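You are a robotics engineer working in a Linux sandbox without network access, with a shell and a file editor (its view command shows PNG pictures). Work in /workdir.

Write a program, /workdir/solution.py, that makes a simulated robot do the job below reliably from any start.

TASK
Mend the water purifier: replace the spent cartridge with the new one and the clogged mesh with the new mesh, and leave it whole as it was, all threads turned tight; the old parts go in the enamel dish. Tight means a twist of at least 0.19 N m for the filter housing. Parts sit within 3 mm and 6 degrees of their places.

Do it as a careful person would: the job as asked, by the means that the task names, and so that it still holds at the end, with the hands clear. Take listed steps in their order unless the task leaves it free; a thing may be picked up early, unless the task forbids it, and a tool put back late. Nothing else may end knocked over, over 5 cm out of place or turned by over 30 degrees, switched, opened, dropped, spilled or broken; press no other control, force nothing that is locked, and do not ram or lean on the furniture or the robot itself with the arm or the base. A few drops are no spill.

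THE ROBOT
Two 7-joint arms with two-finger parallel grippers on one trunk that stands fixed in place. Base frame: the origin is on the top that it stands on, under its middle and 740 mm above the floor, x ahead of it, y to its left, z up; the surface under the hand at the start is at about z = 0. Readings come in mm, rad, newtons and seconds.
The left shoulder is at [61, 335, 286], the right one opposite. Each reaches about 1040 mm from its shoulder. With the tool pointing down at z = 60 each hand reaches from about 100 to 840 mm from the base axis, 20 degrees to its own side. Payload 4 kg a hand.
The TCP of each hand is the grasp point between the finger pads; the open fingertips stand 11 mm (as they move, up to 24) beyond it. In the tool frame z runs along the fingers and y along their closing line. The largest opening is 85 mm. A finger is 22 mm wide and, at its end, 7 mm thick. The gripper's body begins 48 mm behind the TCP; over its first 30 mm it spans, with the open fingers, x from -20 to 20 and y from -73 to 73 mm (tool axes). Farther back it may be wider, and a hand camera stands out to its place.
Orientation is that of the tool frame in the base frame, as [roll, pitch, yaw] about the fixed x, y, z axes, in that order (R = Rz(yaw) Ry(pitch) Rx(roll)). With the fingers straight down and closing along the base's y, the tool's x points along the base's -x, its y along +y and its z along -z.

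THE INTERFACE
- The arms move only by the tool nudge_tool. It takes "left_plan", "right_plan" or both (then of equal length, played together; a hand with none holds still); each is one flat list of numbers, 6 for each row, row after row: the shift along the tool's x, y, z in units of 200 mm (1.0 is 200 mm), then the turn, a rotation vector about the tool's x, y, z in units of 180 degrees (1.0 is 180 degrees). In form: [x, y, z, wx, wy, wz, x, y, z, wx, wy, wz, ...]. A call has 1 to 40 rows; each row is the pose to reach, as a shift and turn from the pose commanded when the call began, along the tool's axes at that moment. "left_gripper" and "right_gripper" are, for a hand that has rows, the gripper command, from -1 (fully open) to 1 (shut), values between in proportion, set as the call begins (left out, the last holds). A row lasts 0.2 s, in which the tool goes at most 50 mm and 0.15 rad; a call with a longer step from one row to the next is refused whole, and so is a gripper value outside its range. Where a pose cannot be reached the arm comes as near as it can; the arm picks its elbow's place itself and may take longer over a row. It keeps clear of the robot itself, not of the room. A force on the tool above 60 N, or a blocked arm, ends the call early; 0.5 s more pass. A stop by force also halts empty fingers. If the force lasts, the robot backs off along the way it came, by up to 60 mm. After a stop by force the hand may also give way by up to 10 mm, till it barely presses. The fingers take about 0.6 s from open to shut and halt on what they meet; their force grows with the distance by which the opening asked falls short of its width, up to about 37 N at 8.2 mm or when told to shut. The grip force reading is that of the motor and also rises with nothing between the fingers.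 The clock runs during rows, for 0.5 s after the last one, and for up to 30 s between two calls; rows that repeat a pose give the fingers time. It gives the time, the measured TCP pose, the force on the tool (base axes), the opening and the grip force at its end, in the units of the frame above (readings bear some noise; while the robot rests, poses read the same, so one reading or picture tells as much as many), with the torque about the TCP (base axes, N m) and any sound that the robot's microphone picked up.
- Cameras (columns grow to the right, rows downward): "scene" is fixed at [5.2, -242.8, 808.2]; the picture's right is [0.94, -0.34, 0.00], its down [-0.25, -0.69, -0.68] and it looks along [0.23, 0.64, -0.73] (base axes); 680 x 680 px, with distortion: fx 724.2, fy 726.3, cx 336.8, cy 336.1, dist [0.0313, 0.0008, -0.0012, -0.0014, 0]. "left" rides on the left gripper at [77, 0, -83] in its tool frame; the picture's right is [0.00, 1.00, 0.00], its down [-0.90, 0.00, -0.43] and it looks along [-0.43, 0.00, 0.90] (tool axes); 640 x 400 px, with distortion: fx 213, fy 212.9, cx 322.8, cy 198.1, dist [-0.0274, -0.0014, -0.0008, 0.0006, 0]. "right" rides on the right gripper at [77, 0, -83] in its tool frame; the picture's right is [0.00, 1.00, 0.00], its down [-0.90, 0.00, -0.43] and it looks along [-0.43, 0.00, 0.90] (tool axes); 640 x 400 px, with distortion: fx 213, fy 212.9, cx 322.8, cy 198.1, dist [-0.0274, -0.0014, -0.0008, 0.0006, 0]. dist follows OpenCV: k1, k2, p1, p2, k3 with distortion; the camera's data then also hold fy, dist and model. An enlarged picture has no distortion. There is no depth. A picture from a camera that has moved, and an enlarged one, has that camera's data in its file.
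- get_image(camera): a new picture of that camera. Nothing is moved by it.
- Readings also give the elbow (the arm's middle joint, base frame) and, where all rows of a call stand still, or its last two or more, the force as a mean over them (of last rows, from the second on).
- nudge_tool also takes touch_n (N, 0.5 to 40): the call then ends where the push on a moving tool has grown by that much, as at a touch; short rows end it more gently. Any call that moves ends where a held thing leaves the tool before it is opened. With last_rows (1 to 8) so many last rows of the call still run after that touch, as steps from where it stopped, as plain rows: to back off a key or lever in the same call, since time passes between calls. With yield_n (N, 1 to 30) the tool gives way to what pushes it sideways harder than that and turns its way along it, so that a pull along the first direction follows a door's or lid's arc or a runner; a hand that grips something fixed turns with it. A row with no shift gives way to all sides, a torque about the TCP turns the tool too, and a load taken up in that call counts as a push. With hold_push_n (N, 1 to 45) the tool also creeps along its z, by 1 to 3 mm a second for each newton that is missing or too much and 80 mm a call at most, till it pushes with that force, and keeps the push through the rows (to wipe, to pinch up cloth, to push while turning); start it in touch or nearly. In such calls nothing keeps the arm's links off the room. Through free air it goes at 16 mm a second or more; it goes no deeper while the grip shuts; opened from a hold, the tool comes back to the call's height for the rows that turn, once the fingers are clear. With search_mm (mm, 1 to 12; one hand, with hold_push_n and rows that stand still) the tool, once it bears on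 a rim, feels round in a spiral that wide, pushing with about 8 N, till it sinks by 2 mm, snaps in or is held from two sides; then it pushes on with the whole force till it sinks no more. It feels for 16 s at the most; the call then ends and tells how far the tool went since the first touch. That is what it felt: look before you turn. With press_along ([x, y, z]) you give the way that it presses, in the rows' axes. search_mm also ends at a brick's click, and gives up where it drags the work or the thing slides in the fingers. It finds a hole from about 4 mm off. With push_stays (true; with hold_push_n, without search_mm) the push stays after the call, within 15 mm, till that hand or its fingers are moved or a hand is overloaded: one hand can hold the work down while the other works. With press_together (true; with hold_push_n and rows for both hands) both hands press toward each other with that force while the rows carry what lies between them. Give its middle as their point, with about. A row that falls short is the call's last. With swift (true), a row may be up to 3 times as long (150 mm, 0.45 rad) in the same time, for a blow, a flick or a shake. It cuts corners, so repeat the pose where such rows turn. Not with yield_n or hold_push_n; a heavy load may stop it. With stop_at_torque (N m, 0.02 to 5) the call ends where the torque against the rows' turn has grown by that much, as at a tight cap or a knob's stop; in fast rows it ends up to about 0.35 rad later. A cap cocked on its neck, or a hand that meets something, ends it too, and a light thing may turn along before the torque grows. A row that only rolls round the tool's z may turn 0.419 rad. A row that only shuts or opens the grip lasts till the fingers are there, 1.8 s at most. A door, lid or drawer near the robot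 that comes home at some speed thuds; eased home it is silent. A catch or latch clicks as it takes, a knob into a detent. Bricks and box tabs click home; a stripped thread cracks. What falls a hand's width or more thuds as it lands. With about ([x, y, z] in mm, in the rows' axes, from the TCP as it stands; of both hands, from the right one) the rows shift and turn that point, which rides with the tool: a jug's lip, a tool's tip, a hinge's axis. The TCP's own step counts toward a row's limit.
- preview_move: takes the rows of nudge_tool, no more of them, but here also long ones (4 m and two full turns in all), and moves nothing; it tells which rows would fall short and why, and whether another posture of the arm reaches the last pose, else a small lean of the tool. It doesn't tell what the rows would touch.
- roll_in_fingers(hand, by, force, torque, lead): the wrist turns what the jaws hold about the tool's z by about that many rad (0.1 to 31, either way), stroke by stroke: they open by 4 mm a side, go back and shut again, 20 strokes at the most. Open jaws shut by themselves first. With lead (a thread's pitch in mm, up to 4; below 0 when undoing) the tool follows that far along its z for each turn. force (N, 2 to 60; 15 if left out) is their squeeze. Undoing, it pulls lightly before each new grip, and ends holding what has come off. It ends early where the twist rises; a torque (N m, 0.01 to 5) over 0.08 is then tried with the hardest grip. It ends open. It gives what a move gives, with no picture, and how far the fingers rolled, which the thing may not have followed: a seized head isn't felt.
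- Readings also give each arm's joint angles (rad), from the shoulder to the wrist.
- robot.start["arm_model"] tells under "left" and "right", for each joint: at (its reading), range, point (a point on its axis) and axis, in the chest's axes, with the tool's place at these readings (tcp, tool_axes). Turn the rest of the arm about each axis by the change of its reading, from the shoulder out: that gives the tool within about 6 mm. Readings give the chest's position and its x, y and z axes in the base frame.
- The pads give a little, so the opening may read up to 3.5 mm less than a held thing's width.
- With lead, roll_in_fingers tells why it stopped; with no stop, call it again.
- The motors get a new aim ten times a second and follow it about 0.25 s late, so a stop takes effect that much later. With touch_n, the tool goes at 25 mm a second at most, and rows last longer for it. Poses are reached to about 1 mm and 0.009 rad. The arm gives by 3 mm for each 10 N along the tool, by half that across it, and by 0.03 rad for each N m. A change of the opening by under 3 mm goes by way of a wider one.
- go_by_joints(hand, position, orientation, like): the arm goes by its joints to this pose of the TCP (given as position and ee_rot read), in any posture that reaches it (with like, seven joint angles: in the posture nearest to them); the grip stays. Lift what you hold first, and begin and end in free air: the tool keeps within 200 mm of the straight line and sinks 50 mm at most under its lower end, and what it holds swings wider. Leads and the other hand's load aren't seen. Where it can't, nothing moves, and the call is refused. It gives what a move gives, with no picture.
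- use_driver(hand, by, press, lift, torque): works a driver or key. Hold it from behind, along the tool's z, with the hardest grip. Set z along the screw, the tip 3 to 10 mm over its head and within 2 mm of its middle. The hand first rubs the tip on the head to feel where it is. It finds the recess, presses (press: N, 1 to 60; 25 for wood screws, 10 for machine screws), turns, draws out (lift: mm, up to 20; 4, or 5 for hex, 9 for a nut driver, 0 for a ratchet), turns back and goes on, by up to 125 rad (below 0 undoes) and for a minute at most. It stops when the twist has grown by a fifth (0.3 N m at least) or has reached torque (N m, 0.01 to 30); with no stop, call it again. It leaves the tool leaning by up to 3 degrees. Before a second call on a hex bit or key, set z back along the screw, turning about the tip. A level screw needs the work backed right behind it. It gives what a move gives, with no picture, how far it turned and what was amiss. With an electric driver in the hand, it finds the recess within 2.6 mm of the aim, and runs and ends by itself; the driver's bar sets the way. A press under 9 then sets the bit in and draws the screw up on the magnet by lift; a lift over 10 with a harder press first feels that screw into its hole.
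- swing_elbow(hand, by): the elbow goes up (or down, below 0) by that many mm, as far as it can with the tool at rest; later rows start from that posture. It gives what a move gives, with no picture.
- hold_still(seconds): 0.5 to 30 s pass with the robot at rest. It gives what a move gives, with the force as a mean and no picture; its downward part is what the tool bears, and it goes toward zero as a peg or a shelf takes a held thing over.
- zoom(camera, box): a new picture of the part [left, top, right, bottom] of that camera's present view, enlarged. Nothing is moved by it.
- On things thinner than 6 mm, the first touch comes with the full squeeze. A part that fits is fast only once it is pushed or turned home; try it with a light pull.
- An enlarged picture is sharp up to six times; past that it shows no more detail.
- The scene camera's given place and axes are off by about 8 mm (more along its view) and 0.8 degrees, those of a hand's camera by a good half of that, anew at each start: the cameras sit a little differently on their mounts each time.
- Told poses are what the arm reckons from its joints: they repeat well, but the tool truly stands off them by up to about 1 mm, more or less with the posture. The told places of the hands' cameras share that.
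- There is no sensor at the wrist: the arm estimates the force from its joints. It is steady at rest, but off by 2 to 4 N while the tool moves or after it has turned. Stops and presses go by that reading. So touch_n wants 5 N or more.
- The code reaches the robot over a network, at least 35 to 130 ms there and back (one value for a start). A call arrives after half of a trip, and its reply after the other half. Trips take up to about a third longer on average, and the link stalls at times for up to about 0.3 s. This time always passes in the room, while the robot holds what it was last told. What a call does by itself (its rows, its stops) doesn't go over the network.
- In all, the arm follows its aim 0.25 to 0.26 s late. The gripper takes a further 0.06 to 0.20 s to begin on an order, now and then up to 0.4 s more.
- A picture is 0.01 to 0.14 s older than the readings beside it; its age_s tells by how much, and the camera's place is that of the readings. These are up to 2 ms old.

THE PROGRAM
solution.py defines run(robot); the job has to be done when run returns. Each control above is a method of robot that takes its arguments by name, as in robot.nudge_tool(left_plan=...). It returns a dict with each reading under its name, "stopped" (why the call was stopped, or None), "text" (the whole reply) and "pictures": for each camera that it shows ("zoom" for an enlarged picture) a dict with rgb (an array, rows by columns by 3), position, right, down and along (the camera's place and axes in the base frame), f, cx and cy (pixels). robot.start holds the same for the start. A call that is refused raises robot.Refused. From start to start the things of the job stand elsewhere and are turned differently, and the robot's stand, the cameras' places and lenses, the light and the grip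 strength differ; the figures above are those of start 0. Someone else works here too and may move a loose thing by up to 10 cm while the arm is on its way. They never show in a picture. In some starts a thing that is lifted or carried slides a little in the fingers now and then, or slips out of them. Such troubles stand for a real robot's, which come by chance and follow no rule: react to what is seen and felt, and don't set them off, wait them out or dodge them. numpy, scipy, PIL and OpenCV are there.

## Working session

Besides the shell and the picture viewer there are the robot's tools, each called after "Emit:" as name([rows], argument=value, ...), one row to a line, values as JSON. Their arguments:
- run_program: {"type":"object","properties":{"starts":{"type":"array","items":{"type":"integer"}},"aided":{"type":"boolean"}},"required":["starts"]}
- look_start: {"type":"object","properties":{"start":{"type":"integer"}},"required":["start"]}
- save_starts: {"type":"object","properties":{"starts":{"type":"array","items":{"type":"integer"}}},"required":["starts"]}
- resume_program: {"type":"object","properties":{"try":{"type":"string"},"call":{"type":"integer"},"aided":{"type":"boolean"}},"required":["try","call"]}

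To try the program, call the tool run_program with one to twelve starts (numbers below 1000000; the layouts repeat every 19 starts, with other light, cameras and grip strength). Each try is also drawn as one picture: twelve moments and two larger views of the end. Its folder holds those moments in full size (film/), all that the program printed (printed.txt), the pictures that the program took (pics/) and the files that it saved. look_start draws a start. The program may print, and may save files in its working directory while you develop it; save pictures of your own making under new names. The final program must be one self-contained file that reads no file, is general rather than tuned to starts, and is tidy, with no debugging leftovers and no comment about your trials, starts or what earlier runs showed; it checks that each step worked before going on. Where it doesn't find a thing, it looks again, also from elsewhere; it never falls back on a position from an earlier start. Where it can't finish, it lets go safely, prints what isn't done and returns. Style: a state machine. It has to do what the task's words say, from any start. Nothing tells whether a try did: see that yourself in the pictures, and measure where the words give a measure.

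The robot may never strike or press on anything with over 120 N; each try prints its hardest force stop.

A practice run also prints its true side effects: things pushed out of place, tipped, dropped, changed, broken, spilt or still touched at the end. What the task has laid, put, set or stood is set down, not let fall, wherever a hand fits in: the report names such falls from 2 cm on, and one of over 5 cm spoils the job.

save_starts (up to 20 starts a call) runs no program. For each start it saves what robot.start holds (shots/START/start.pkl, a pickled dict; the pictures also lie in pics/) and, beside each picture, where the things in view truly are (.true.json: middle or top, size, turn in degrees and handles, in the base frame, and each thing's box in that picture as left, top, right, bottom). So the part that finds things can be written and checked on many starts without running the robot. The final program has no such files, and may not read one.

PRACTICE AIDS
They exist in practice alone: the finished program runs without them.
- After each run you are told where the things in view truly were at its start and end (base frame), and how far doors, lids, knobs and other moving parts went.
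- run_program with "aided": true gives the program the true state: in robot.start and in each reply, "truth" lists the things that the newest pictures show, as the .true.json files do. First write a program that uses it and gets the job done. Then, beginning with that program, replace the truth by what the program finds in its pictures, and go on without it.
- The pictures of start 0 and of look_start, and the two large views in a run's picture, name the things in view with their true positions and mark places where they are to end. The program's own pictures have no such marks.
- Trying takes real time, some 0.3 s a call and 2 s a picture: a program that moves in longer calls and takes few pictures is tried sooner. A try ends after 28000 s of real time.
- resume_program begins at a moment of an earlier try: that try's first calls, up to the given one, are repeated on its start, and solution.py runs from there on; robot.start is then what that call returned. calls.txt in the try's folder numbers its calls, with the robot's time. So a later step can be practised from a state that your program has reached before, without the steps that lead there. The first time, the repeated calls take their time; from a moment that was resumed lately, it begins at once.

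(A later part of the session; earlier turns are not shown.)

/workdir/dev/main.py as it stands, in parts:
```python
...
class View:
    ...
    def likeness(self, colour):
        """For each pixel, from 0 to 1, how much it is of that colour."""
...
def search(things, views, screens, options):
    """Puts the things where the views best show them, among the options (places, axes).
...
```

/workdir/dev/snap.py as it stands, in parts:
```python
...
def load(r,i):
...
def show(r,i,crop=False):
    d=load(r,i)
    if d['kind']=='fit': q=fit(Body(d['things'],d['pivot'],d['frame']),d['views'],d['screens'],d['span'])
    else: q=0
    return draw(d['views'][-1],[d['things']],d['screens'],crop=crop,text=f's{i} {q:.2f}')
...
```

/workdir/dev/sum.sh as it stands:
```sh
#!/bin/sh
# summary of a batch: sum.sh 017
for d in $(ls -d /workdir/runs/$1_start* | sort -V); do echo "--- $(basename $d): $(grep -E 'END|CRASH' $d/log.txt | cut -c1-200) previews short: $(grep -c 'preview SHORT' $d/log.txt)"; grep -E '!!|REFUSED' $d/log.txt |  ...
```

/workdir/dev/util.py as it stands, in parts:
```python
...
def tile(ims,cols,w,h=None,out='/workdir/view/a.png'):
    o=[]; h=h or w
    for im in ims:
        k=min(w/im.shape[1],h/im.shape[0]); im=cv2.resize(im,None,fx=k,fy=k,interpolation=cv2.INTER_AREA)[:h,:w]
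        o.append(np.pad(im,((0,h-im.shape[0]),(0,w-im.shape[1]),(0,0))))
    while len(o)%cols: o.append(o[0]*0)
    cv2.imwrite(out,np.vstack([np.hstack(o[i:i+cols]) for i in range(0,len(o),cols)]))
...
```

Emit:
run_program(starts=[2,4,5,6,7,9,10,11,12,13,14,18], aided=true)

```text
start 2: the program ran to its end; ended at 593 s after 387 calls; force stops 0; side effects: none; picture: runs/017_start2/film.png
truly, at the start (base frame, mm): purifier foot middle [218.0, 56.0, 56.0], turned -70.0 degrees; cartridge middle [266.0, -173.0, 55.0], turned -95.0 degrees; mesh middle [278.0, -286.0, 40.0], turned 17.0 degrees; filter housing middle [210.0, 75.0, 92.0], turned -70.0 degrees; enamel dish top [269.0, 290.0, 4.0], turned -105.0 degrees; water purifier leaflet middle [527.0, 82.0, 133.0], turned -93.0 degrees; blue tray middle [295.0, -155.0, 6.0], turned -90.0 degrees; enamel dish middle [269.0, 290.0, 15.0], turned -105.0 degrees
truly, at the end (base frame, mm): purifier foot middle [218.0, 58.0, 56.0], turned -71.0 degrees; cartridge middle [211.0, 77.0, 81.0], turned -63.0 degrees; mesh middle [210.0, 76.0, 70.0], turned 83.0 degrees; filter housing middle [210.0, 77.0, 92.0], turned -149.0 degrees; spent cartridge middle [259.0, 252.0, 55.0], turned -70.0 degrees; clogged mesh middle [279.0, 328.0, 44.0], turned -103.0 degrees; enamel dish top [269.0, 290.0, 4.0], turned -105.0 degrees; blue tray middle [295.0, -155.0, 6.0], turned -90.0 degrees; water purifier leaflet middle [527.0, 82.0, 133.0], turned -93.0 degrees

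start 4: the program ran to its end; ended at 95 s after 46 calls; force stops 0; side effects: none; picture: runs/017_start4/film.png
truly, at the start (base frame, mm): purifier foot middle [206.0, 38.0, 56.0], turned -87.0 degrees; cartridge middle [368.0, 83.0, 51.0], turned -53.0 degrees; mesh middle [286.0, -190.0, 44.0], turned 97.0 degrees; filter housing middle [203.0, 58.0, 92.0], turned -87.0 degrees; enamel dish top [272.0, 255.0, 4.0], turned -76.0 degrees; water purifier leaflet middle [539.0, 41.0, 133.0], turned -83.0 degrees; enamel dish middle [272.0, 255.0, 15.0], turned -76.0 degrees; blue tray middle [260.0, -179.0, 6.0], turned -70.0 degrees
truly, at the end (base frame, mm): purifier foot middle [206.0, 38.0, 56.0], turned -87.0 degrees; cartridge middle [368.0, 83.0, 51.0], turned -53.0 degrees; mesh middle [286.0, -190.0, 44.0], turned 97.0 degrees; filter housing middle [203.0, 58.0, 92.0], turned -87.0 degrees; enamel dish top [272.0, 255.0, 4.0], turned -76.0 degrees; enamel dish middle [272.0, 255.0, 15.0], turned -76.0 degrees; water purifier leaflet middle [539.0, 41.0, 133.0], turned -83.0 degrees

start 5: the program ran to its end; ended at 562 s after 373 calls; force stops 0; side effects: none; picture: runs/017_start5/film.png
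truly, at the start (base frame, mm): purifier foot middle [157.0, 110.0, 56.0], turned -94.0 degrees; cartridge middle [132.0, -164.0, 51.0], turned 8.0 degrees; mesh middle [283.0, 38.0, 40.0], turned 26.0 degrees; filter housing middle [157.0, 130.0, 92.0], turned -94.0 degrees; enamel dish top [209.0, 345.0, 4.0], turned -88.0 degrees; water purifier leaflet middle [504.0, 113.0, 133.0], turned -93.0 degrees; blue tray middle [221.0, -129.0, 6.0], turned -76.0 degrees; enamel dish middle [209.0, 345.0, 15.0], turned -88.0 degrees
truly, at the end (base frame, mm): purifier foot middle [158.0, 113.0, 56.0], turned -96.0 degrees; mesh middle [159.0, 133.0, 70.0], turned 48.0 degrees; filter housing middle [158.0, 133.0, 92.0], turned -160.0 degrees; spent cartridge middle [209.0, 307.0, 55.0], turned -89.0 degrees; clogged mesh middle [208.0, 386.0, 44.0], turned -106.0 degrees; enamel dish top [209.0, 345.0, 4.0], turned -88.0 degrees; blue tray middle [221.0, -129.0, 6.0], turned -76.0 degrees; water purifier leaflet middle [504.0, 113.0, 133.0], turned -93.0 degrees

start 6: the program ran to its end; ended at 566 s after 377 calls; force stops 0; side effects: none; picture: runs/017_start6/film.png
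truly, at the start (base frame, mm): purifier foot middle [189.0, 61.0, 56.0], turned -93.0 degrees; cartridge middle [136.0, -166.0, 51.0], turned 172.0 degrees; mesh middle [140.0, -89.0, 40.0], turned -155.0 degrees; filter housing middle [189.0, 81.0, 92.0], turned -93.0 degrees; enamel dish top [302.0, 271.0, 4.0], turned -76.0 degrees; water purifier leaflet middle [531.0, 43.0, 133.0], turned -88.0 degrees; blue tray middle [320.0, -156.0, 6.0], turned -97.0 degrees; enamel dish middle [302.0, 271.0, 15.0], turned -76.0 degrees
truly, at the end (base frame, mm): purifier foot middle [190.0, 62.0, 56.0], turned -96.0 degrees; filter housing middle [191.0, 82.0, 92.0], turned -178.0 degrees; spent cartridge middle [292.0, 311.0, 55.0], turned -115.0 degrees; clogged mesh middle [311.0, 231.0, 44.0], turned -82.0 degrees; enamel dish top [302.0, 271.0, 4.0], turned -76.0 degrees; blue tray middle [320.0, -156.0, 6.0], turned -97.0 degrees; water purifier leaflet middle [531.0, 43.0, 133.0], turned -88.0 degrees

start 7: the program ran to its end; ended at 917 s after 625 calls; force stops 0; side effects: none; picture: runs/017_start7/film.png
truly, at the start (base frame, mm): purifier foot middle [138.0, 141.0, 56.0], turned -98.0 degrees; cartridge middle [308.0, 79.0, 51.0], turned 160.0 degrees; mesh middle [286.0, 179.0, 40.0], turned -32.0 degrees; filter housing middle [139.0, 161.0, 92.0], turned -98.0 degrees; enamel dish top [271.0, 379.0, 4.0], turned -90.0 degrees; water purifier leaflet middle [543.0, 150.0, 133.0], turned -90.0 degrees; enamel dish middle [271.0, 379.0, 15.0], turned -90.0 degrees; blue tray middle [255.0, -70.0, 6.0], turned -82.0 degrees
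truly, at the end (base frame, mm): purifier foot middle [138.0, 141.0, 56.0], turned -97.0 degrees; cartridge middle [140.0, 161.0, 81.0], turned -178.0 degrees; mesh middle [140.0, 161.0, 70.0], turned -20.0 degrees; retainer middle [428.0, -181.0, 9.0], turned -153.0 degrees; filter housing middle [247.0, -73.0, 66.0], turned 162.0 degrees; spent cartridge middle [270.0, 418.0, 55.0], turned -131.0 degrees; clogged mesh middle [271.0, 339.0, 44.0], turned -107.0 degrees; enamel dish top [271.0, 379.0, 4.0], turned -90.0 degrees; blue tray middle [255.0, -70.0, 6.0], turned -82.0 degrees; water purifier leaflet middle [543.0, 150.0, 133.0], turned -90.0 degrees

start 9: the program ran to its end; ended at 332 s after 203 calls; force stops 2, the hardest at 60 N; side effects: none; picture: runs/017_start9/film.png
truly, at the start (base frame, mm): purifier foot middle [189.0, 105.0, 56.0], turned -150.0 degrees; cartridge middle [261.0, -32.0, 51.0], turned 90.0 degrees; mesh middle [112.0, -169.0, 44.0], turned -171.0 degrees; filter housing middle [205.0, 116.0, 92.0], turned -150.0 degrees; enamel dish top [415.0, 215.0, 4.0], turned -154.0 degrees; water purifier leaflet middle [431.0, -95.0, 133.0], turned -137.0 degrees; enamel dish middle [415.0, 215.0, 15.0], turned -154.0 degrees
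truly, at the end (base frame, mm): purifier foot middle [189.0, 105.0, 56.0], turned -150.0 degrees; cartridge middle [261.0, -32.0, 51.0], turned 90.0 degrees; mesh middle [112.0, -169.0, 44.0], turned -171.0 degrees; filter housing middle [205.0, 116.0, 92.0], turned -150.0 degrees; enamel dish top [415.0, 215.0, 4.0], turned -154.0 degrees; water purifier leaflet middle [431.0, -95.0, 133.0], turned -137.0 degrees

start 10: the program ran to its end; ended at 470 s after 333 calls; force stops 0; side effects: none; picture: runs/017_start10/film.png
truly, at the start (base frame, mm): purifier foot middle [202.0, 118.0, 56.0], turned -89.0 degrees; cartridge middle [153.0, -277.0, 51.0], turned 119.0 degrees; mesh middle [227.0, -92.0, 44.0], turned 115.0 degrees; filter housing middle [201.0, 138.0, 92.0], turned -89.0 degrees; enamel dish top [281.0, 336.0, 4.0], turned -93.0 degrees; water purifier leaflet middle [503.0, 81.0, 133.0], turned -95.0 degrees; blue tray middle [235.0, -100.0, 6.0], turned -87.0 degrees; enamel dish middle [281.0, 336.0, 15.0], turned -93.0 degrees
truly, at the end (base frame, mm): purifier foot middle [202.0, 118.0, 56.0], turned -89.0 degrees; cartridge middle [201.0, 138.0, 81.0], turned -107.0 degrees; mesh middle [201.0, 138.0, 70.0], turned 137.0 degrees; retainer middle [201.0, 138.0, 131.0], turned -79.0 degrees; filter housing middle [335.0, 161.0, 62.0], turned -170.0 degrees; spent cartridge middle [283.0, 378.0, 55.0], turned -88.0 degrees; clogged mesh middle [279.0, 297.0, 44.0], turned -112.0 degrees; enamel dish top [281.0, 336.0, 4.0], turned -93.0 degrees; water purifier leaflet middle [503.0, 81.0, 133.0], turned -95.0 degrees; enamel dish middle [281.0, 336.0, 15.0], turned -93.0 degrees; blue tray middle [235.0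, -100.0, 6.0], turned -87.0 degrees

start 11: the program ran to its end; ended at 574 s after 380 calls; force stops 0; side effects: none; picture: runs/017_start11/film.png
truly, at the start (base frame, mm): purifier foot middle [307.0, 116.0, 56.0], turned -118.0 degrees; cartridge middle [232.0, -70.0, 55.0], turned -71.0 degrees; mesh middle [142.0, -52.0, 44.0], turned 137.0 degrees; filter housing middle [315.0, 135.0, 92.0], turned -118.0 degrees; enamel dish top [452.0, 299.0, 4.0], turned -131.0 degrees; water purifier leaflet middle [450.0, -72.0, 133.0], turned -137.0 degrees; enamel dish middle [452.0, 299.0, 15.0], turned -131.0 degrees; blue tray middle [179.0, -53.0, 6.0], turned -138.0 degrees
truly, at the end (base frame, mm): purifier foot middle [308.0, 117.0, 56.0], turned -118.0 degrees; cartridge middle [317.0, 135.0, 81.0], turned -46.0 degrees; filter housing middle [316.0, 135.0, 92.0], turned 159.0 degrees; spent cartridge middle [476.0, 330.0, 55.0], turned -163.0 degrees; clogged mesh middle [426.0, 270.0, 44.0], turned -118.0 degrees; enamel dish top [452.0, 299.0, 4.0], turned -131.0 degrees; water purifier leaflet middle [450.0, -72.0, 133.0], turned -137.0 degrees; blue tray middle [179.0, -53.0, 6.0], turned -138.0 degrees

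start 12: the program ran to its end; ended at 605 s after 385 calls; force stops 0; side effects: none; picture: runs/017_start12/film.png
truly, at the start (base frame, mm): purifier foot middle [244.0, 47.0, 56.0], turned -151.0 degrees; cartridge middle [60.0, -129.0, 55.0], turned -128.0 degrees; mesh middle [20.0, -231.0, 40.0], turned 26.0 degrees; filter housing middle [261.0, 58.0, 92.0], turned -151.0 degrees; enamel dish top [390.0, 229.0, 4.0], turned -140.0 degrees; water purifier leaflet middle [422.0, -115.0, 133.0], turned -139.0 degrees; enamel dish middle [390.0, 229.0, 15.0], turned -140.0 degrees; blue tray middle [99.0, -106.0, 6.0], turned -135.0 degrees
truly, at the end (base frame, mm): purifier foot middle [246.0, 47.0, 56.0], turned -151.0 degrees; filter housing middle [263.0, 58.0, 92.0], turned 145.0 degrees; spent cartridge middle [360.0, 204.0, 55.0], turned -162.0 degrees; clogged mesh middle [421.0, 255.0, 44.0], turned -115.0 degrees; enamel dish top [390.0, 229.0, 4.0], turned -140.0 degrees; water purifier leaflet middle [422.0, -115.0, 133.0], turned -139.0 degrees; blue tray middle [99.0, -106.0, 6.0], turned -135.0 degrees

start 13: the program did not end by itself; ended at 42 s after 24 calls; force stops 0; side effects: none; picture: runs/017_start13/film.png
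truly, at the start (base frame, mm): purifier foot middle [266.0, 154.0, 56.0], turned -127.0 degrees; cartridge middle [229.0, -62.0, 55.0], turned -118.0 degrees; mesh middle [74.0, -174.0, 40.0], turned -153.0 degrees; filter housing middle [276.0, 171.0, 92.0], turned -127.0 degrees; enamel dish top [482.0, 272.0, 4.0], turned -145.0 degrees; water purifier leaflet middle [479.0, -66.0, 133.0], turned -141.0 degrees; blue tray middle [180.0, -50.0, 6.0], turned -139.0 degrees; enamel dish middle [482.0, 272.0, 15.0], turned -145.0 degrees
truly, at the end (base frame, mm): purifier foot middle [266.0, 154.0, 56.0], turned -127.0 degrees; cartridge middle [229.0, -62.0, 55.0], turned -118.0 degrees; mesh middle [74.0, -174.0, 40.0], turned -153.0 degrees; filter housing middle [276.0, 171.0, 92.0], turned -127.0 degrees; enamel dish top [482.0, 272.0, 4.0], turned -145.0 degrees; blue tray middle [180.0, -50.0, 6.0], turned -139.0 degrees; water purifier leaflet middle [479.0, -66.0, 133.0], turned -141.0 degrees

start 14: the program ran to its end; ended at 568 s after 373 calls; force stops 0; side effects: none; picture: runs/017_start14/film.png
truly, at the start (base frame, mm): purifier foot middle [224.0, 43.0, 56.0], turned -85.0 degrees; cartridge middle [180.0, -298.0, 51.0], turned -86.0 degrees; mesh middle [226.0, -198.0, 40.0], turned 69.0 degrees; filter housing middle [220.0, 63.0, 92.0], turned -85.0 degrees; enamel dish top [306.0, 275.0, 4.0], turned -86.0 degrees; water purifier leaflet middle [545.0, 55.0, 133.0], turned -87.0 degrees; blue tray middle [321.0, -170.0, 6.0], turned -77.0 degrees; enamel dish middle [306.0, 275.0, 15.0], turned -86.0 degrees
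truly, at the end (base frame, mm): purifier foot middle [222.0, 45.0, 56.0], turned -88.0 degrees; cartridge middle [220.0, 65.0, 81.0], turned 1.0 degrees; mesh middle [220.0, 66.0, 70.0], turned 99.0 degrees; filter housing middle [220.0, 65.0, 92.0], turned -164.0 degrees; spent cartridge middle [309.0, 236.0, 55.0], turned -84.0 degrees; clogged mesh middle [303.0, 314.0, 44.0], turned -118.0 degrees; enamel dish top [306.0, 275.0, 4.0], turned -86.0 degrees; blue tray middle [321.0, -170.0, 6.0], turned -77.0 degrees; water purifier leaflet middle [545.0, 55.0, 133.0], turned -87.0 degrees

start 18: the program ran to its end; ended at 578 s after 380 calls; force stops 0; side effects: none; picture: runs/017_start18/film.png
truly, at the start (base frame, mm): purifier foot middle [211.0, 213.0, 56.0], turned -149.0 degrees; cartridge middle [115.0, -184.0, 51.0], turned -153.0 degrees; mesh middle [40.0, -109.0, 40.0], turned 38.0 degrees; filter housing middle [228.0, 224.0, 92.0], turned -149.0 degrees; enamel dish top [460.0, 298.0, 4.0], turned -122.0 degrees; water purifier leaflet middle [517.0, -34.0, 133.0], turned -143.0 degrees; enamel dish middle [460.0, 298.0, 15.0], turned -122.0 degrees; blue tray middle [170.0, -35.0, 6.0], turned -135.0 degrees
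truly, at the end (base frame, mm): purifier foot middle [214.0, 211.0, 56.0], turned -153.0 degrees; filter housing middle [231.0, 221.0, 92.0], turned 126.0 degrees; spent cartridge middle [482.0, 332.0, 55.0], turned -127.0 degrees; clogged mesh middle [439.0, 264.0, 44.0], turned -150.0 degrees; enamel dish top [460.0, 298.0, 4.0], turned -122.0 degrees; water purifier leaflet middle [517.0, -34.0, 133.0], turned -143.0 degrees; blue tray middle [170.0, -35.0, 6.0], turned -135.0 degrees
```

```bash
/workdir/dev/sum.sh 017
```

```text
--- 017_start2:   593 END [] previews short: 0
--- 017_start4:    95 END ['the spent cartridge is not in the dish', 'the clogged mesh is not in the dish', 'the new cartridge is not fitted', 'the new mesh is not fitted', 'the housing has not been turned tight'] previews short: 0
--- 017_start5:   562 END [] previews short: 0
--- 017_start6:   566 END [] previews short: 0
--- 017_start7:   917 END ['the retainer is not fitted', 'the filter housing is not fitted', 'the housing has not been turned tight'] previews short: 0
  846 !! SETBACK the retainer is not where it was
  869 !! SETBACK the retainer is not where it was
  889 !! SETBACK no grip on the retainer is within reach
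  893 !! SETBACK no grip on the retainer is within reach
  898 !! SETBACK no grip on the retainer is within reach
  903 !! SETBACK no grip on the retainer is within reach
  908 !! SETBACK no grip on the retainer is within reach
  913 !! SETBACK no grip on the retainer is within reach
--- 017_start9:   332 END ['the spent cartridge is not in the dish', 'the clogged mesh is not in the dish', 'the new cartridge is not fitted', 'the new mesh is not fitted', 'the housing has not been turned tight'] previews short: 0
   67 !! SETBACK stopped in row 3 (right hand): the arm was blocked (hand on something outside); the commanded pose is now the mea
  120 !! SETBACK stopped in row 3 (right hand): the arm was blocked (hand on something outside); the commanded pose is now the mea
  167 !! SETBACK stopped in row 4 (right hand): the force on the tool passed its limit at 60 N (the readings are from after the st
  200 !! SETBACK stopped in row 4 (right hand): the force on the tool passed its limit at 60 N (the readings are from after the st
  232 !! SETBACK stopped in row 5 (right hand): the arm was blocked (hand on something outside); the commanded pose is now the mea
  264 !! SETBACK stopped in row 3 (right hand): the arm was blocked; the commanded pose is now the measured one
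--- 017_start10:   470 END ['the filter housing is not fitted', 'the housing has not been turned tight'] previews short: 0
  419 !! SETBACK stopped in row 11 (right hand): the held thing left the tool; the commanded pose is now the measured one
  436 !! SETBACK no grip on the filter housing is within reach
  441 !! SETBACK no grip on the filter housing is within reach
  446 !! SETBACK no grip on the filter housing is within reach
  451 !! SETBACK no grip on the filter housing is within reach
  456 !! SETBACK no grip on the filter housing is within reach
  461 !! SETBACK no grip on the filter housing is within reach
  466 !! SETBACK no grip on the filter housing is within reach
--- 017_start11:   574 END [] previews short: 0
--- 017_start12:   604 END [] previews short: 0
--- 017_start13:  previews short: 0
--- 017_start14:   568 END [] previews short: 0
--- 017_start18:   578 END [] previews short: 0
```

```bash
cd /workdir/runs; free -m; cat /sys/fs/cgroup/memory.max /sys/fs/cgroup/memory.events 2>/dev/null; for s in 13 4; do echo "--- $s"; head -c 800 017_start$s/printed.txt | tr -s ' '; grep -v '  #' 017_start$s/log.txt | cut -c1-180; done; echo; head -40 017_start9/log.txt | cut -c1-200
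```

```text
               total        used        free      shared  buff/cache   available
Mem:            3984         370        2874          13         972        3614
Swap:              0           0           0
--- 13
    0 == PREPARE  (after call 0, real 0s)
   19 == SURVEY  (after call 4, real 17s)
   42 s1 SEARCH 6 views q[0.41,0.60] 25s purifier [271.1,176.3,-1.3] yaw-117.9 err[-2.0,3.4,-1.3] tilt0 yaw-127
   42 s2 SEARCH 6 views q[0.38,0.80] 7s leaflet [480.9,-65.8,-1.9] yaw-139.9 err[1.9,0.2,-2.4] tilt0 yaw-141
   42 s3 SEARCH 6 views q[0.54,0.76] 12s enamel dish [483.2,267.5,0.1] yaw34.8 err[1.2,-4.5,-0.4] tilt0 yaw-145(old)
   42 s4 SEARCH 6 views q[0.51,0.73] 13s blue tray [189.0,-49.9,0.2] yaw41.5 err[9.0,0.1,-0.3] tilt0 yaw-139
--- 4
The purifier is nowhere to be seen.
Not done: the spent cartridge is not in the dish; the clogged mesh is not in the dish; the new cartridge is not fitted; the new mesh is not fitted; the housing has not been turned tight
     0 == PREPARE  (after call 0, real 0s)
   18 == SURVEY  (after call 4, real 13s)
   41 s1 SEARCH 6 views q[0.00,0.63] 40s purifier [204.0,55.0,0.0] yaw-90.0 err[0.5,-3.0,0.0] tilt0 yaw-87
   41 s2 SEARCH 6 views q[0.74,0.85] 5s leaflet [538.3,41.9,-2.1] yaw-82.4 err[-0.7,0.9,-2.6] tilt0 yaw-83
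   41 s3 SEARCH 6 views q[0.63,0.80] 7s enamel dish [276.2,253.8,-2.5] yaw104.0 err[4.2,-1.2,-3.0] tilt0 yaw-76(old)
   41 s4 SEARCH 6 views q[0.49,0.88] 3s blue tray [262.6,-179.3,-1.5] yaw109.9 err[2.6,-0.3,-2.0] tilt0 yaw-70
   41 s5 SEARCH 6 views q[0.54,0.72] 2s new cartridge [367.0,82.1,-2.3] ax[0.000,0.000,1.000] err[-1.0,-0.9,-2.8] tilt0
   41 s6 SEARCH 6 views q[0.47,0.26] 5s new mesh [285.9,-189.4,1.3] ax[0.000,0.000,1.000] err[-0.1,0.6,-2.7] tilt0
   83 s7 SEARCH 11 views q[0.00,0.63] 8s purifier [204.0,55.0,0.0] yaw-90.0 err[0.5,-3.0,0.0] tilt0 yaw-87
   83 == GIVE_UP  (after call 43, real 146s)
   83 == RECOVER  (after call 43, real 146s)
   95 END ['the spent cartridge is not in the dish', 'the clogged mesh is not in the dish', 'the new cartridge is not fitted', 'the new mesh is not fitted', 'the housing has not be

    0 == PREPARE  (after call 0, real 0s)
    1   #1 nudge {left_plan:4} [375.7,-19.8,367.4] h-3.141 l0.002 F[0.3,0.1,-0.4] Tz-0.01 w85.2 q3 0.01 
    3   #2 nudge {plan:4} [375.1,-20.5,409.7] h-3.141 l0.002 F[0.9,0.9,-0.4] Tz-0.04 w85.2 q3 0.01 
   10   #3 go_by {} [375.1,-20.5,409.6] h-3.141 l0.002 F[0.3,0.9,-1.3] Tz0.1 w85.2 q3 0.01 
   18   #4 go_by {} [281.3,-119.9,399.8] h0.763 l-0.002 F[2.5,2.8,-2.8] Tz0.31 w85.2 q3 0.08 
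   18 == SURVEY  (after call 4, real 14s)
   19   #6 nudge {plan:3} [281.0,-119.9,350.2] h0.754 l0.002 F[3.9,2.8,-3.6] Tz0.4 w85.2 q3 0.07 
   23   #9 nudge {plan:16} [244.3,-229.7,349.8] h-1.094 l-0.002 F[2.2,3.2,-4.2] Tz0.44 w85.2 q3 -0.03 
   26   #12 nudge {plan:11} [288.0,138.0,349.1] h-0.983 l-0.001 F[4.5,2.2,-3.8] Tz0.3 w85.2 q3 -0.28 
   29   #15 nudge {plan:13} [319.1,120.4,350.0] h0.548 l-0.000 F[3.0,3.2,-4.3] Tz0.31 w85.2 q3 -0.58 
   32   #16 go_by {} [318.6,121.2,350.0] h0.548 l0.003 F[2.7,3.3,-3.9] Tz0.35 w85.2 q3 -0.02 
   36   #19 nudge {plan:21} [242.4,75.5,349.9] h3.054 l0.003 F[1.2,2.0,-1.7] Tz-0.08 w85.2 q3 -0.59 
   38   #20 go_by {} [241.8,75.9,350.1] h3.053 l0.003 F[1.2,0.4,-1.6] Tz0.0 w85.2 q3 -0.07 
   40   #23 nudge {plan:7} [230.8,-135.1,349.4] h2.745 l-0.002 F[2.5,1.7,-1.8] Tz0.1 w85.2 q3 0.02 
   40 s1 SEARCH 6 views q[0.16,0.15] 40s purifier [711.9,-280.4,0.4] yaw-147.6 err[507.4,-398.2,0.4] tilt0 yaw-150
   40 s2 SEARCH 6 views q[0.27,0.20] 6s leaflet [-37.7,611.3,-0.0] yaw180.0 err[-468.7,706.3,-0.5] tilt0 yaw-137
   40 s3 SEARCH 6 views q[0.25,0.14] 9s enamel dish [457.8,-52.9,-0.8] yaw40.5 err[42.8,-267.9,-1.3] tilt0 yaw-154(old)
   40 s4 SEARCH 6 views q[0.60,0.15] 6s blue tray [90.8,-132.8,-0.9] yaw59.7 err[6.8,-1.8,-1.4] tilt0 yaw-121
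   40 s5 SEARCH 6 views q[0.38,0.10] 6s new cartridge [266.4,-31.3,0.3] ax[0.000,0.000,1.000] err[5.4,0.7,-0.2] tilt0
   40 s6 SEARCH 6 views q[0.40,0.22] 2s new mesh [116.5,-171.1,1.3] ax[0.000,0.000,1.000] err[4.5,-2.1,-2.7] tilt0
   61   #26 nudge {plan:8} [360.6,-329.8,350.1] h2.000 l-0.002 F[1.6,2.7,-2.4] Tz0.19 w85.2 q3 0.45 
   63   #29 nudge {plan:5} [290.9,-418.5,349.6] h1.603 l-0.028 F[-5.8,38.0,-2.6] Tz1.03 w83.5 q3 0.61 
   66   #30 go_by {} [287.7,-424.4,351.0] h1.616 l0.013 F[-14.9,48.2,3.3] Tz3.47 w83.2 q3 -0.02 
   67   #33 nudge {plan:13} [287.2,-426.1,357.1] h1.687 l0.014 F[0.3,4.2,-0.2] Tz0.32 w85.2 q3 -0.03 {'stopped': 'stopped in row 3 (right hand): the arm was blocked (hand on something outside); the co
   67 !! SETBACK stopped in row 3 (right hand): the arm was blocked (hand on something outside); the commanded pose is now the measured one
   67 == RECOVER  (after call 33, real 125s)
   68   #34 hold_ {seconds:1} [286.5,-425.5,357.5] h1.682 l0.009 F[-0.4,4.8,0.2] Tz0.47 w85.2 q3 -0.03 
   69   #35 nudge {plan:1,gripper:-1.0} [286.8,-426.4,356.2] h1.676 l0.004 F[1.3,3.3,-2.4] Tz0.38 w85.2 q3 -0.01 
   70   #36 nudge {plan:3} [286.9,-425.3,357.4] h1.676 l0.005 F[2.2,2.2,-1.9] Tz0.22 w85.2 q3 -0.01 
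   70 == SURVEY  (after call 36, real 127s)
   73   #38 nudge {plan:10} [280.3,-119.8,349.1] h0.764 l0.004 F[2.8,2.7,-4.1] Tz0.29 w85.2 q3 -1.41 
   78   #39 go_by {} [280.8,-120.2,349.9] h0.759 l-0.002 F[2.2,3.0,-3.9] Tz0.5 w85.2 q3 -0.18 
   82   #42 nudge {plan:16} [244.6,-229.4,350.6] h-1.094 l-0.002 F[2.4,3.3,-2.5] Tz0.31 w85.2 q3 -0.17 
   85   #45 nudge {plan:11} [288.5,138.2,348.4] h-0.988 l0.002 F[2.9,3.6,-3.6] Tz0.27 w85.2 q3 -0.43 
   88   #48 nudge {plan:13} [319.3,120.6,350.4] h0.552 l0.001 F[3.4,3.2,-2.9] Tz0.29 w85.2 q3 -0.76 
   91   #49 go_by {} [318.7,120.8,350.2] h0.553 l-0.001 F[3.0,2.6,-3.7] Tz0.24 w85.2 q3 -0.01 
   96   #52 nudge {plan:21} [242.0,76.3,349.7] h3.044 l-0.002 F[0.2,1.4,0.9] Tz0.07 w85.2 q3 -0.59 
   98   #53 go_by {} [241.6,76.0,350.2] h3.053 l-0.002 F[0.9,0.5,0.2] Tz0.02 w85.2 q3 -0.05 
  100   #56 nudge {plan:7} [230.8,-134.9,349.5] h2.750 l0.000 F[-0.7,1.4,-2.0] Tz0.13 w85.2 q3 0.04 
  100 s7 SEARCH 6 views q[0.28,0.11] 5s purifier [688.8,-578.2,-0.0] yaw116.7 err[488.6,-666.5,-0.0] tilt0 yaw-150
```

```bash
cd /workdir/dev; python - <<'E'
from snap import *
ims=[]
for s in (9,4,13):
    d=load(f'017_start{s}',1); print(d['views'][0].camera.cast)
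    ims+=[v.rgb[:,:,::-1] for v in d['views']][:4]
tile(ims,4,480,300)
E
```

```text
[-0.25  0.32  0.05]
[-0.05  0.06 -0.05]
[-0.11  0.09  0.12]
```

View /workdir/view/a.png

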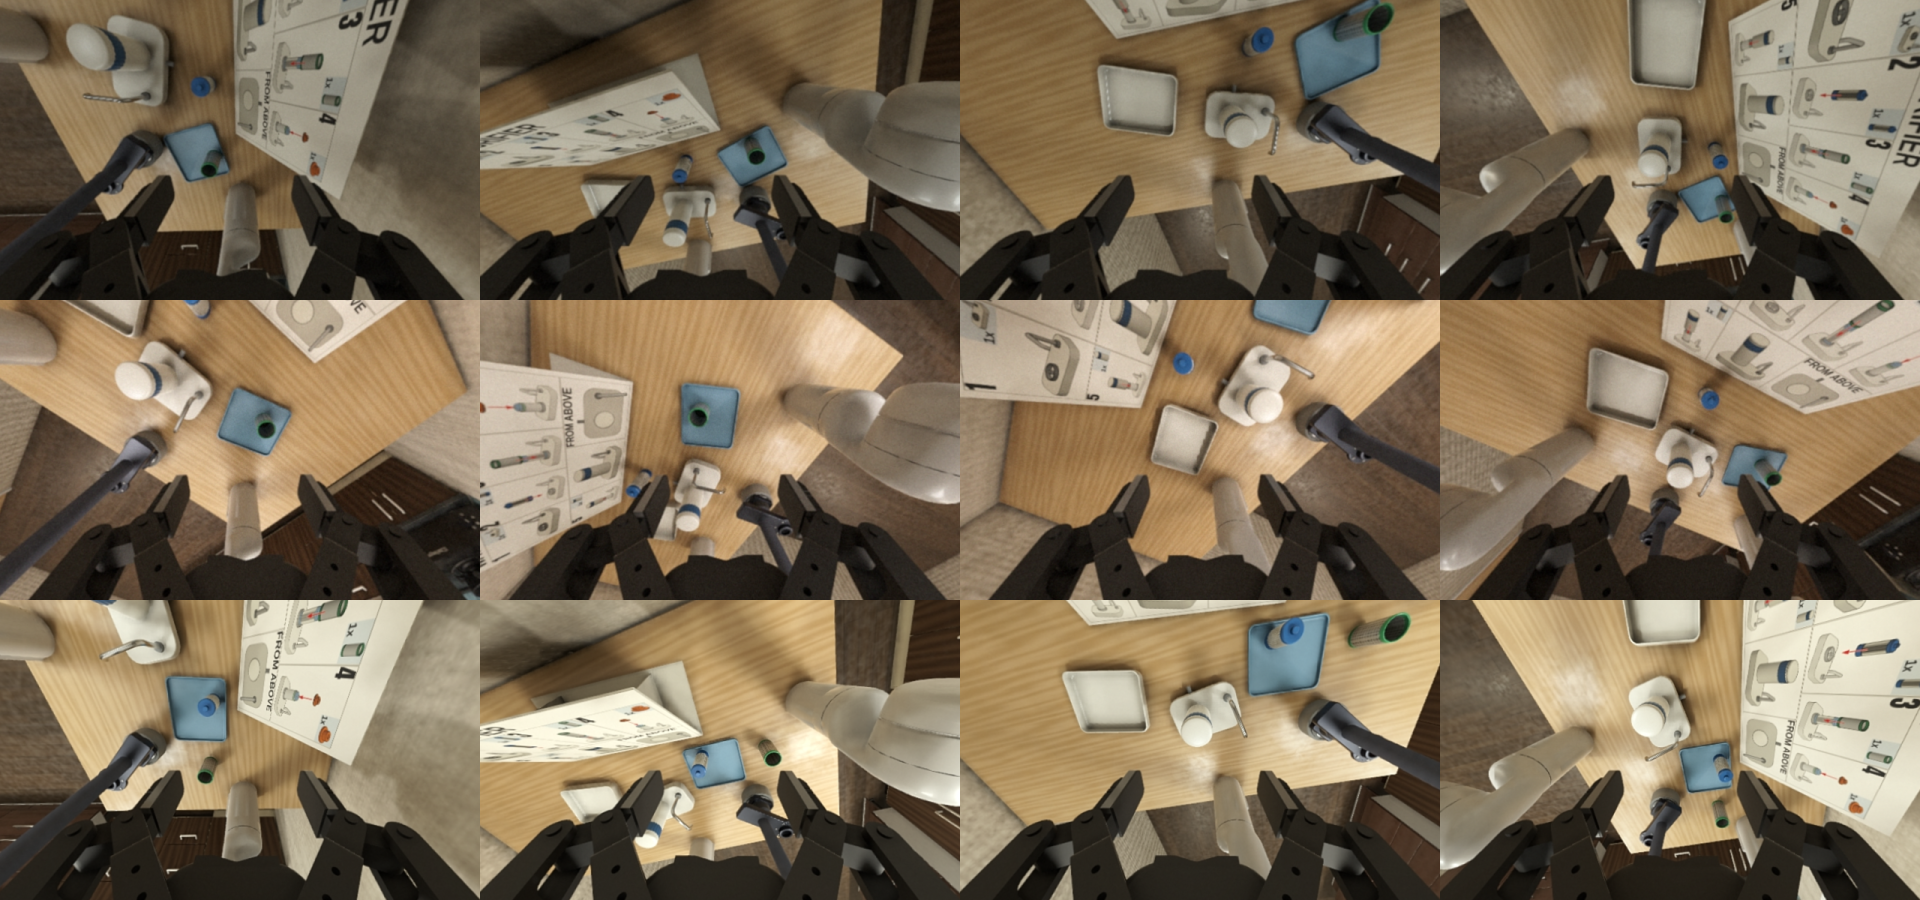

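```bash
cd /workdir/runs; grep -v '  #' 017_start7/log.txt | grep -E '==|!!|SEARCH|retainer' | cut -c1-170 | sed -n '10,62p'; echo; grep -B5 -A12 -m1 '!!' 017_start10/log.txt | cut -c1-190
```

```text
   78 == UNSCREW filter housing (after call 49, real 154s)
  167 == CARRY filter housing (after call 92, real 279s)
  173 == SET_DOWN filter housing (after call 97, real 289s)
  186 == FETCH retainer (after call 108, real 308s)
  190 s23 refresh v023 q0.72 d[-0.4,0.5,0.0] purifier [138.0,161.8,0.5] yaw-97.9 err[-0.2,0.7,0.5] tilt0 yaw-97 | retainer err[-0.7,0.9,0.5] tilt0
  190 s26 measure_purifier v024 q0.70 d[0.3,-0.2,0.0] purifier [138.3,161.7,0.5] yaw-97.6 err[0.3,0.5,0.5] tilt0 yaw-97 | retainer err[-0.4,0.7,0.5] tilt0
  190 s27 measure v024 q0.81 d[0.0,0.1,-0.1] retainer [138.6,161.8,122.4] ax[0.000,0.000,1.000] err[-0.4,0.8,0.4] tilt0
  200 == CARRY retainer (after call 119, real 327s)
  200 s28 measure_hold v025 q0.77 d[-0.1,-0.5,-0.5] retainer [138.0,161.6,158.2] ax[0.001,0.012,1.000] err[0.0,0.7,0.2] tilt0
  203 == SET_DOWN retainer (after call 123, real 335s)
  207 s31 measure_hold v027 q0.79 d[-0.9,-0.2,0.1] retainer [426.2,-181.2,14.2] ax[-0.007,-0.004,1.000] err[-0.8,0.7,0.2] tilt1
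  213 s32 measure_hold v028 q0.75 d[0.5,-0.0,0.1] retainer [427.1,-179.8,0.6] ax[0.006,0.006,1.000] err[0.1,1.2,0.6] tilt0
  216 s33 measure v029 q0.78 d[0.1,-0.0,0.4] retainer [427.1,-179.8,1.0] ax[0.000,0.000,1.000] err[-0.9,1.2,1.0] tilt0
  216 == FETCH clogged mesh (after call 134, real 353s)
  221 s37 refresh v030 q0.51 d[-3.0,1.3,0.0] retainer [424.1,-178.6,1.0] ax[0.000,0.000,1.000] err[-3.9,2.4,1.0] tilt0
  233 == CARRY clogged mesh (after call 145, real 375s)
  236 s43 refresh v033 q0.13 d[1.2,0.7,0.0] retainer [425.4,-177.9,1.0] ax[0.000,0.000,1.000] err[-2.6,3.1,1.0] tilt0(old)
  236 s44 SEARCH 1 views q[0.00,0.20] 0s retainer [372.1,-282.6,0.0] ax[0.000,0.000,1.000] err[-55.9,-101.6,-0.0] tilt0(old)
  236 == SURVEY clogged mesh (after call 149, real 380s)
  246 s45 SEARCH 3 views q[0.75,0.80] 5s retainer [427.1,-179.6,-0.6] ax[0.000,0.000,1.000] err[-0.9,1.4,-0.6] tilt0
  246 == CARRY clogged mesh (after call 158, real 405s)
  255 s49 refresh v038 q0.15 d[1.1,0.3,0.0] retainer [428.2,-179.3,-0.6] ax[0.000,0.000,1.000] err[0.2,1.7,-0.6] tilt0(old)
  255 s50 SEARCH 1 views q[0.00,0.20] 0s retainer [375.1,-315.6,0.0] ax[0.000,0.000,1.000] err[-52.9,-134.6,-0.0] tilt0(old)
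  255 == SURVEY clogged mesh (after call 162, real 418s)
  268 s51 SEARCH 3 views q[0.78,0.83] 7s retainer [427.1,-179.6,-0.5] ax[0.000,0.000,1.000] err[-0.9,1.4,-0.5] tilt0
  268 == CARRY clogged mesh (after call 172, real 444s)
  276 s55 refresh v043 q0.11 d[-0.5,0.2,0.0] retainer [426.6,-179.5,-0.5] ax[0.000,0.000,1.000] err[-1.4,1.5,-0.5] tilt0(old)
  276 s56 SEARCH 1 views q[0.00,0.20] 0s retainer [371.1,-131.6,0.0] ax[0.000,0.000,1.000] err[-56.9,49.4,-0.0] tilt0(old)
  276 == SURVEY clogged mesh (after call 176, real 456s)
  287 s57 SEARCH 3 views q[0.77,0.82] 5s retainer [427.0,-179.5,-0.4] ax[0.000,0.000,1.000] err[-1.0,1.5,-0.4] tilt0
  287 == CARRY clogged mesh (after call 185, real 478s)
  295 s60 refresh v048 q0.14 d[0.8,0.4,0.0] retainer [427.8,-179.1,-0.4] ax[0.000,0.000,1.000] err[-0.2,1.9,-0.4] tilt0(old)
  295 s61 SEARCH 1 views q[0.00,0.20] 0s retainer [371.0,-179.5,0.0] ax[0.000,0.000,1.000] err[-57.0,1.5,-0.0] tilt0(old)
  295 == SURVEY clogged mesh (after call 189, real 492s)
  306 s62 SEARCH 3 views q[0.78,0.81] 5s retainer [427.1,-179.4,-0.6] ax[0.000,0.000,1.000] err[-0.9,1.6,-0.6] tilt0
  306 == CARRY clogged mesh (after call 198, real 515s)
  315 s66 refresh v053 q0.12 d[0.9,0.5,0.0] retainer [427.9,-178.9,-0.6] ax[0.000,0.000,1.000] err[-0.1,2.1,-0.6] tilt0(old)
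  315 s67 SEARCH 1 views q[0.03,0.13] 0s retainer [372.9,-97.6,-0.0] ax[0.000,0.000,1.000] err[-55.1,83.4,-0.0] tilt0(old)
  315 == SURVEY clogged mesh (after call 202, real 528s)
  327 s68 SEARCH 3 views q[0.77,0.84] 5s retainer [426.8,-179.6,-0.6] ax[0.000,0.000,1.000] err[-1.2,1.4,-0.6] tilt0
  327 == CARRY clogged mesh (after call 212, real 553s)
  336 s72 refresh v058 q0.13 d[3.0,1.6,0.0] retainer [429.9,-178.0,-0.6] ax[0.000,0.000,1.000] err[1.9,3.0,-0.6] tilt0(old)
  336 s73 SEARCH 1 views q[0.01,0.20] 0s retainer [555.0,-311.3,-0.0] ax[0.000,0.000,1.000] err[127.0,-130.3,-0.0] tilt0(old)
  336 == SURVEY clogged mesh (after call 216, real 563s)
  346 s74 SEARCH 3 views q[0.76,0.80] 5s retainer [426.9,-179.3,-0.5] ax[0.000,0.000,1.000] err[-1.1,1.7,-0.5] tilt0
  346 == CARRY clogged mesh (after call 225, real 585s)
  355 s78 refresh v063 q0.13 d[0.5,-0.1,0.0] retainer [427.4,-179.4,-0.5] ax[0.000,0.000,1.000] err[-0.6,1.6,-0.5] tilt0(old)
  355 s79 SEARCH 1 views q[0.00,0.20] 0s retainer [554.8,-319.4,0.0] ax[0.000,0.000,1.000] err[126.8,-138.4,0.0] tilt0(old)
  355 == SURVEY clogged mesh (after call 229, real 596s)
  365 s80 SEARCH 3 views q[0.75,0.80] 5s retainer [427.2,-179.8,-0.5] ax[0.000,0.000,1.000] err[-0.8,1.2,-0.5] tilt0
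  365 == CARRY clogged mesh (after call 238, real 620s)
  374 s84 refresh v068 q0.14 d[-0.1,-0.2,0.0] retainer [427.1,-180.0,-0.5] ax[0.000,0.000,1.000] err[-0.9,1.0,-0.5] tilt0(old)
  374 s85 SEARCH 1 views q[0.00,0.20] 0s retainer [371.2,-223.8,0.0] ax[0.000,0.000,1.000] err[-56.8,-42.8,-0.0] tilt0(old)

  413   #289 nudge {plan:14,touch_n:7} [345.4,154.7,101.8] h0.982 l-0.002 F[-0.2,-1.0,-0.6] Tz0.02 w77.5 q3 -0.10 
  414   #290 nudge {plan:3} [345.1,154.0,100.8] h0.982 l-0.004 F[0.1,-1.7,-0.6] Tz-0.04 w77.5 q3 -0.10 
  415   #291 nudge {plan:3} [345.6,154.8,99.9] h0.982 l0.005 F[-0.6,-1.3,0.0] Tz-0.04 w77.5 q3 -0.10 
  417   #292 nudge {plan:1,gripper:1.0} [345.6,154.8,100.1] h0.982 l0.005 F[-0.5,-1.4,0.3] Tz-0.05 w60.0 q3 -0.10 
  419   #293 nudge {plan:16} [346.0,155.4,208.2] h0.982 l0.000 F[-0.6,0.4,-0.2] Tz-0.12 w0.0 q3 -0.12 {'stopped': 'stopped in row 11 (right hand): the held thing left the tool; the commanded
  419 !! SETBACK stopped in row 11 (right hand): the held thing left the tool; the commanded pose is now the measured one
  419 == RECOVER filter housing (after call 293, real 603s)
  421   #294 hold_ {seconds:1} [345.8,155.2,207.5] h0.983 l0.003 F[0.5,-0.6,-1.8] Tz-0.06 w0.0 q3 -0.12 
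  422   #295 nudge {plan:1,gripper:-0.34} [345.6,155.3,207.5] h0.983 l0.002 F[0.4,-0.6,-1.6] Tz-0.04 w56.9 q3 -0.12 
  423   #296 nudge {plan:3} [345.6,155.1,208.4] h0.983 l0.002 F[0.5,-0.7,-1.5] Tz-0.1 w56.9 q3 -0.12 
  423 == SURVEY filter housing (after call 296, real 607s)
  426   #298 nudge {plan:11} [325.1,120.1,259.9] h-0.262 l0.002 F[-1.7,-1.5,-0.9] Tz-0.18 w56.9 q3 0.17 
  429   #301 nudge {plan:12} [366.8,189.3,259.5] h1.039 l0.002 F[-0.8,0.3,1.0] Tz-0.01 w56.9 q3 -0.12 
  432   #304 nudge {plan:11} [325.1,120.5,260.2] h2.339 l-0.000 F[2.0,-0.2,0.8] Tz0.01 w56.9 q3 -0.45 
  432 s98 SEARCH 3 views q[0.35,0.57] 2s filter housing [485.1,114.4,-0.2] ax[0.000,0.000,1.000] err[150.1,-46.6,-0.2] tilt0
  432 == FETCH filter housing (after call 305, real 619s)
  436   #306 nudge {plan:1,gripper:-0.81} [325.1,120.6,260.1] h2.339 l-0.000 F[1.7,0.0,1.2] Tz0.0 w77.2 q3 -0.45 
  436 !! SETBACK no grip on the filter housing is within reach
```

```bash
cd /workdir/runs; grep -v '  #' 017_start7/log.txt | grep -E '==|!!|SEARCH|retainer' | cut -c1-170 | awk '$1>835 && $1<892'; cd ../dev; python - <<'E'
from snap import *
ims=[show('017_start7',43)]
d=load('017_start10',98)
ims+=[v.rgb[:,:,::-1] for v in d['views']]
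v=d['views'][0]; ims.append((np.dstack([v.likeness(BAND_BLUE),v.likeness(WHITE),v.likeness(PLEATS)])*255).astype(np.uint8))
import re
i=[int(re.search(r' s(\d+)',l)[1]) for l in open('/workdir/runs/017_start7/log.txt') if 'measure v' in l and 'retainer' in l][2]
ims.append(show('017_start7',i))
tile(ims,3,600,375)
E
```

```text
  842 == FETCH retainer (after call 565, real 1329s)
  846 s228 measure v181 q0.00 d[0.0,0.0,0.0] retainer [431.4,-188.1,22.1] ax[-0.264,0.933,0.000] err[1.0,1.3,13.1] tilt0
  846 !! SETBACK the retainer is not where it was
  846 == RECOVER retainer (after call 570, real 1336s)
  851 == SURVEY retainer (after call 573, real 1339s)
  863 s229 SEARCH 3 views q[0.47,0.64] 3s retainer [425.5,-194.6,22.0] ax[0.189,0.862,0.000] err[-0.8,-5.9,13.0] tilt0
  863 == FETCH retainer (after call 583, real 1355s)
  869 s230 measure v186 q0.00 d[0.0,0.0,0.0] retainer [425.5,-194.6,22.0] ax[0.189,0.862,0.000] err[-0.8,-5.9,13.0] tilt0
  869 !! SETBACK the retainer is not where it was
  869 == RECOVER retainer (after call 588, real 1361s)
  873 == SURVEY retainer (after call 591, real 1364s)
  886 s231 SEARCH 3 views q[0.45,0.20] 2s retainer [441.6,-164.8,21.9] ax[-0.402,-0.454,-0.000] err[10.0,12.1,12.9] tilt0
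  886 == FETCH retainer (after call 601, real 1377s)
  889 !! SETBACK no grip on the retainer is within reach
  889 == RECOVER retainer (after call 602, real 1379s)
```

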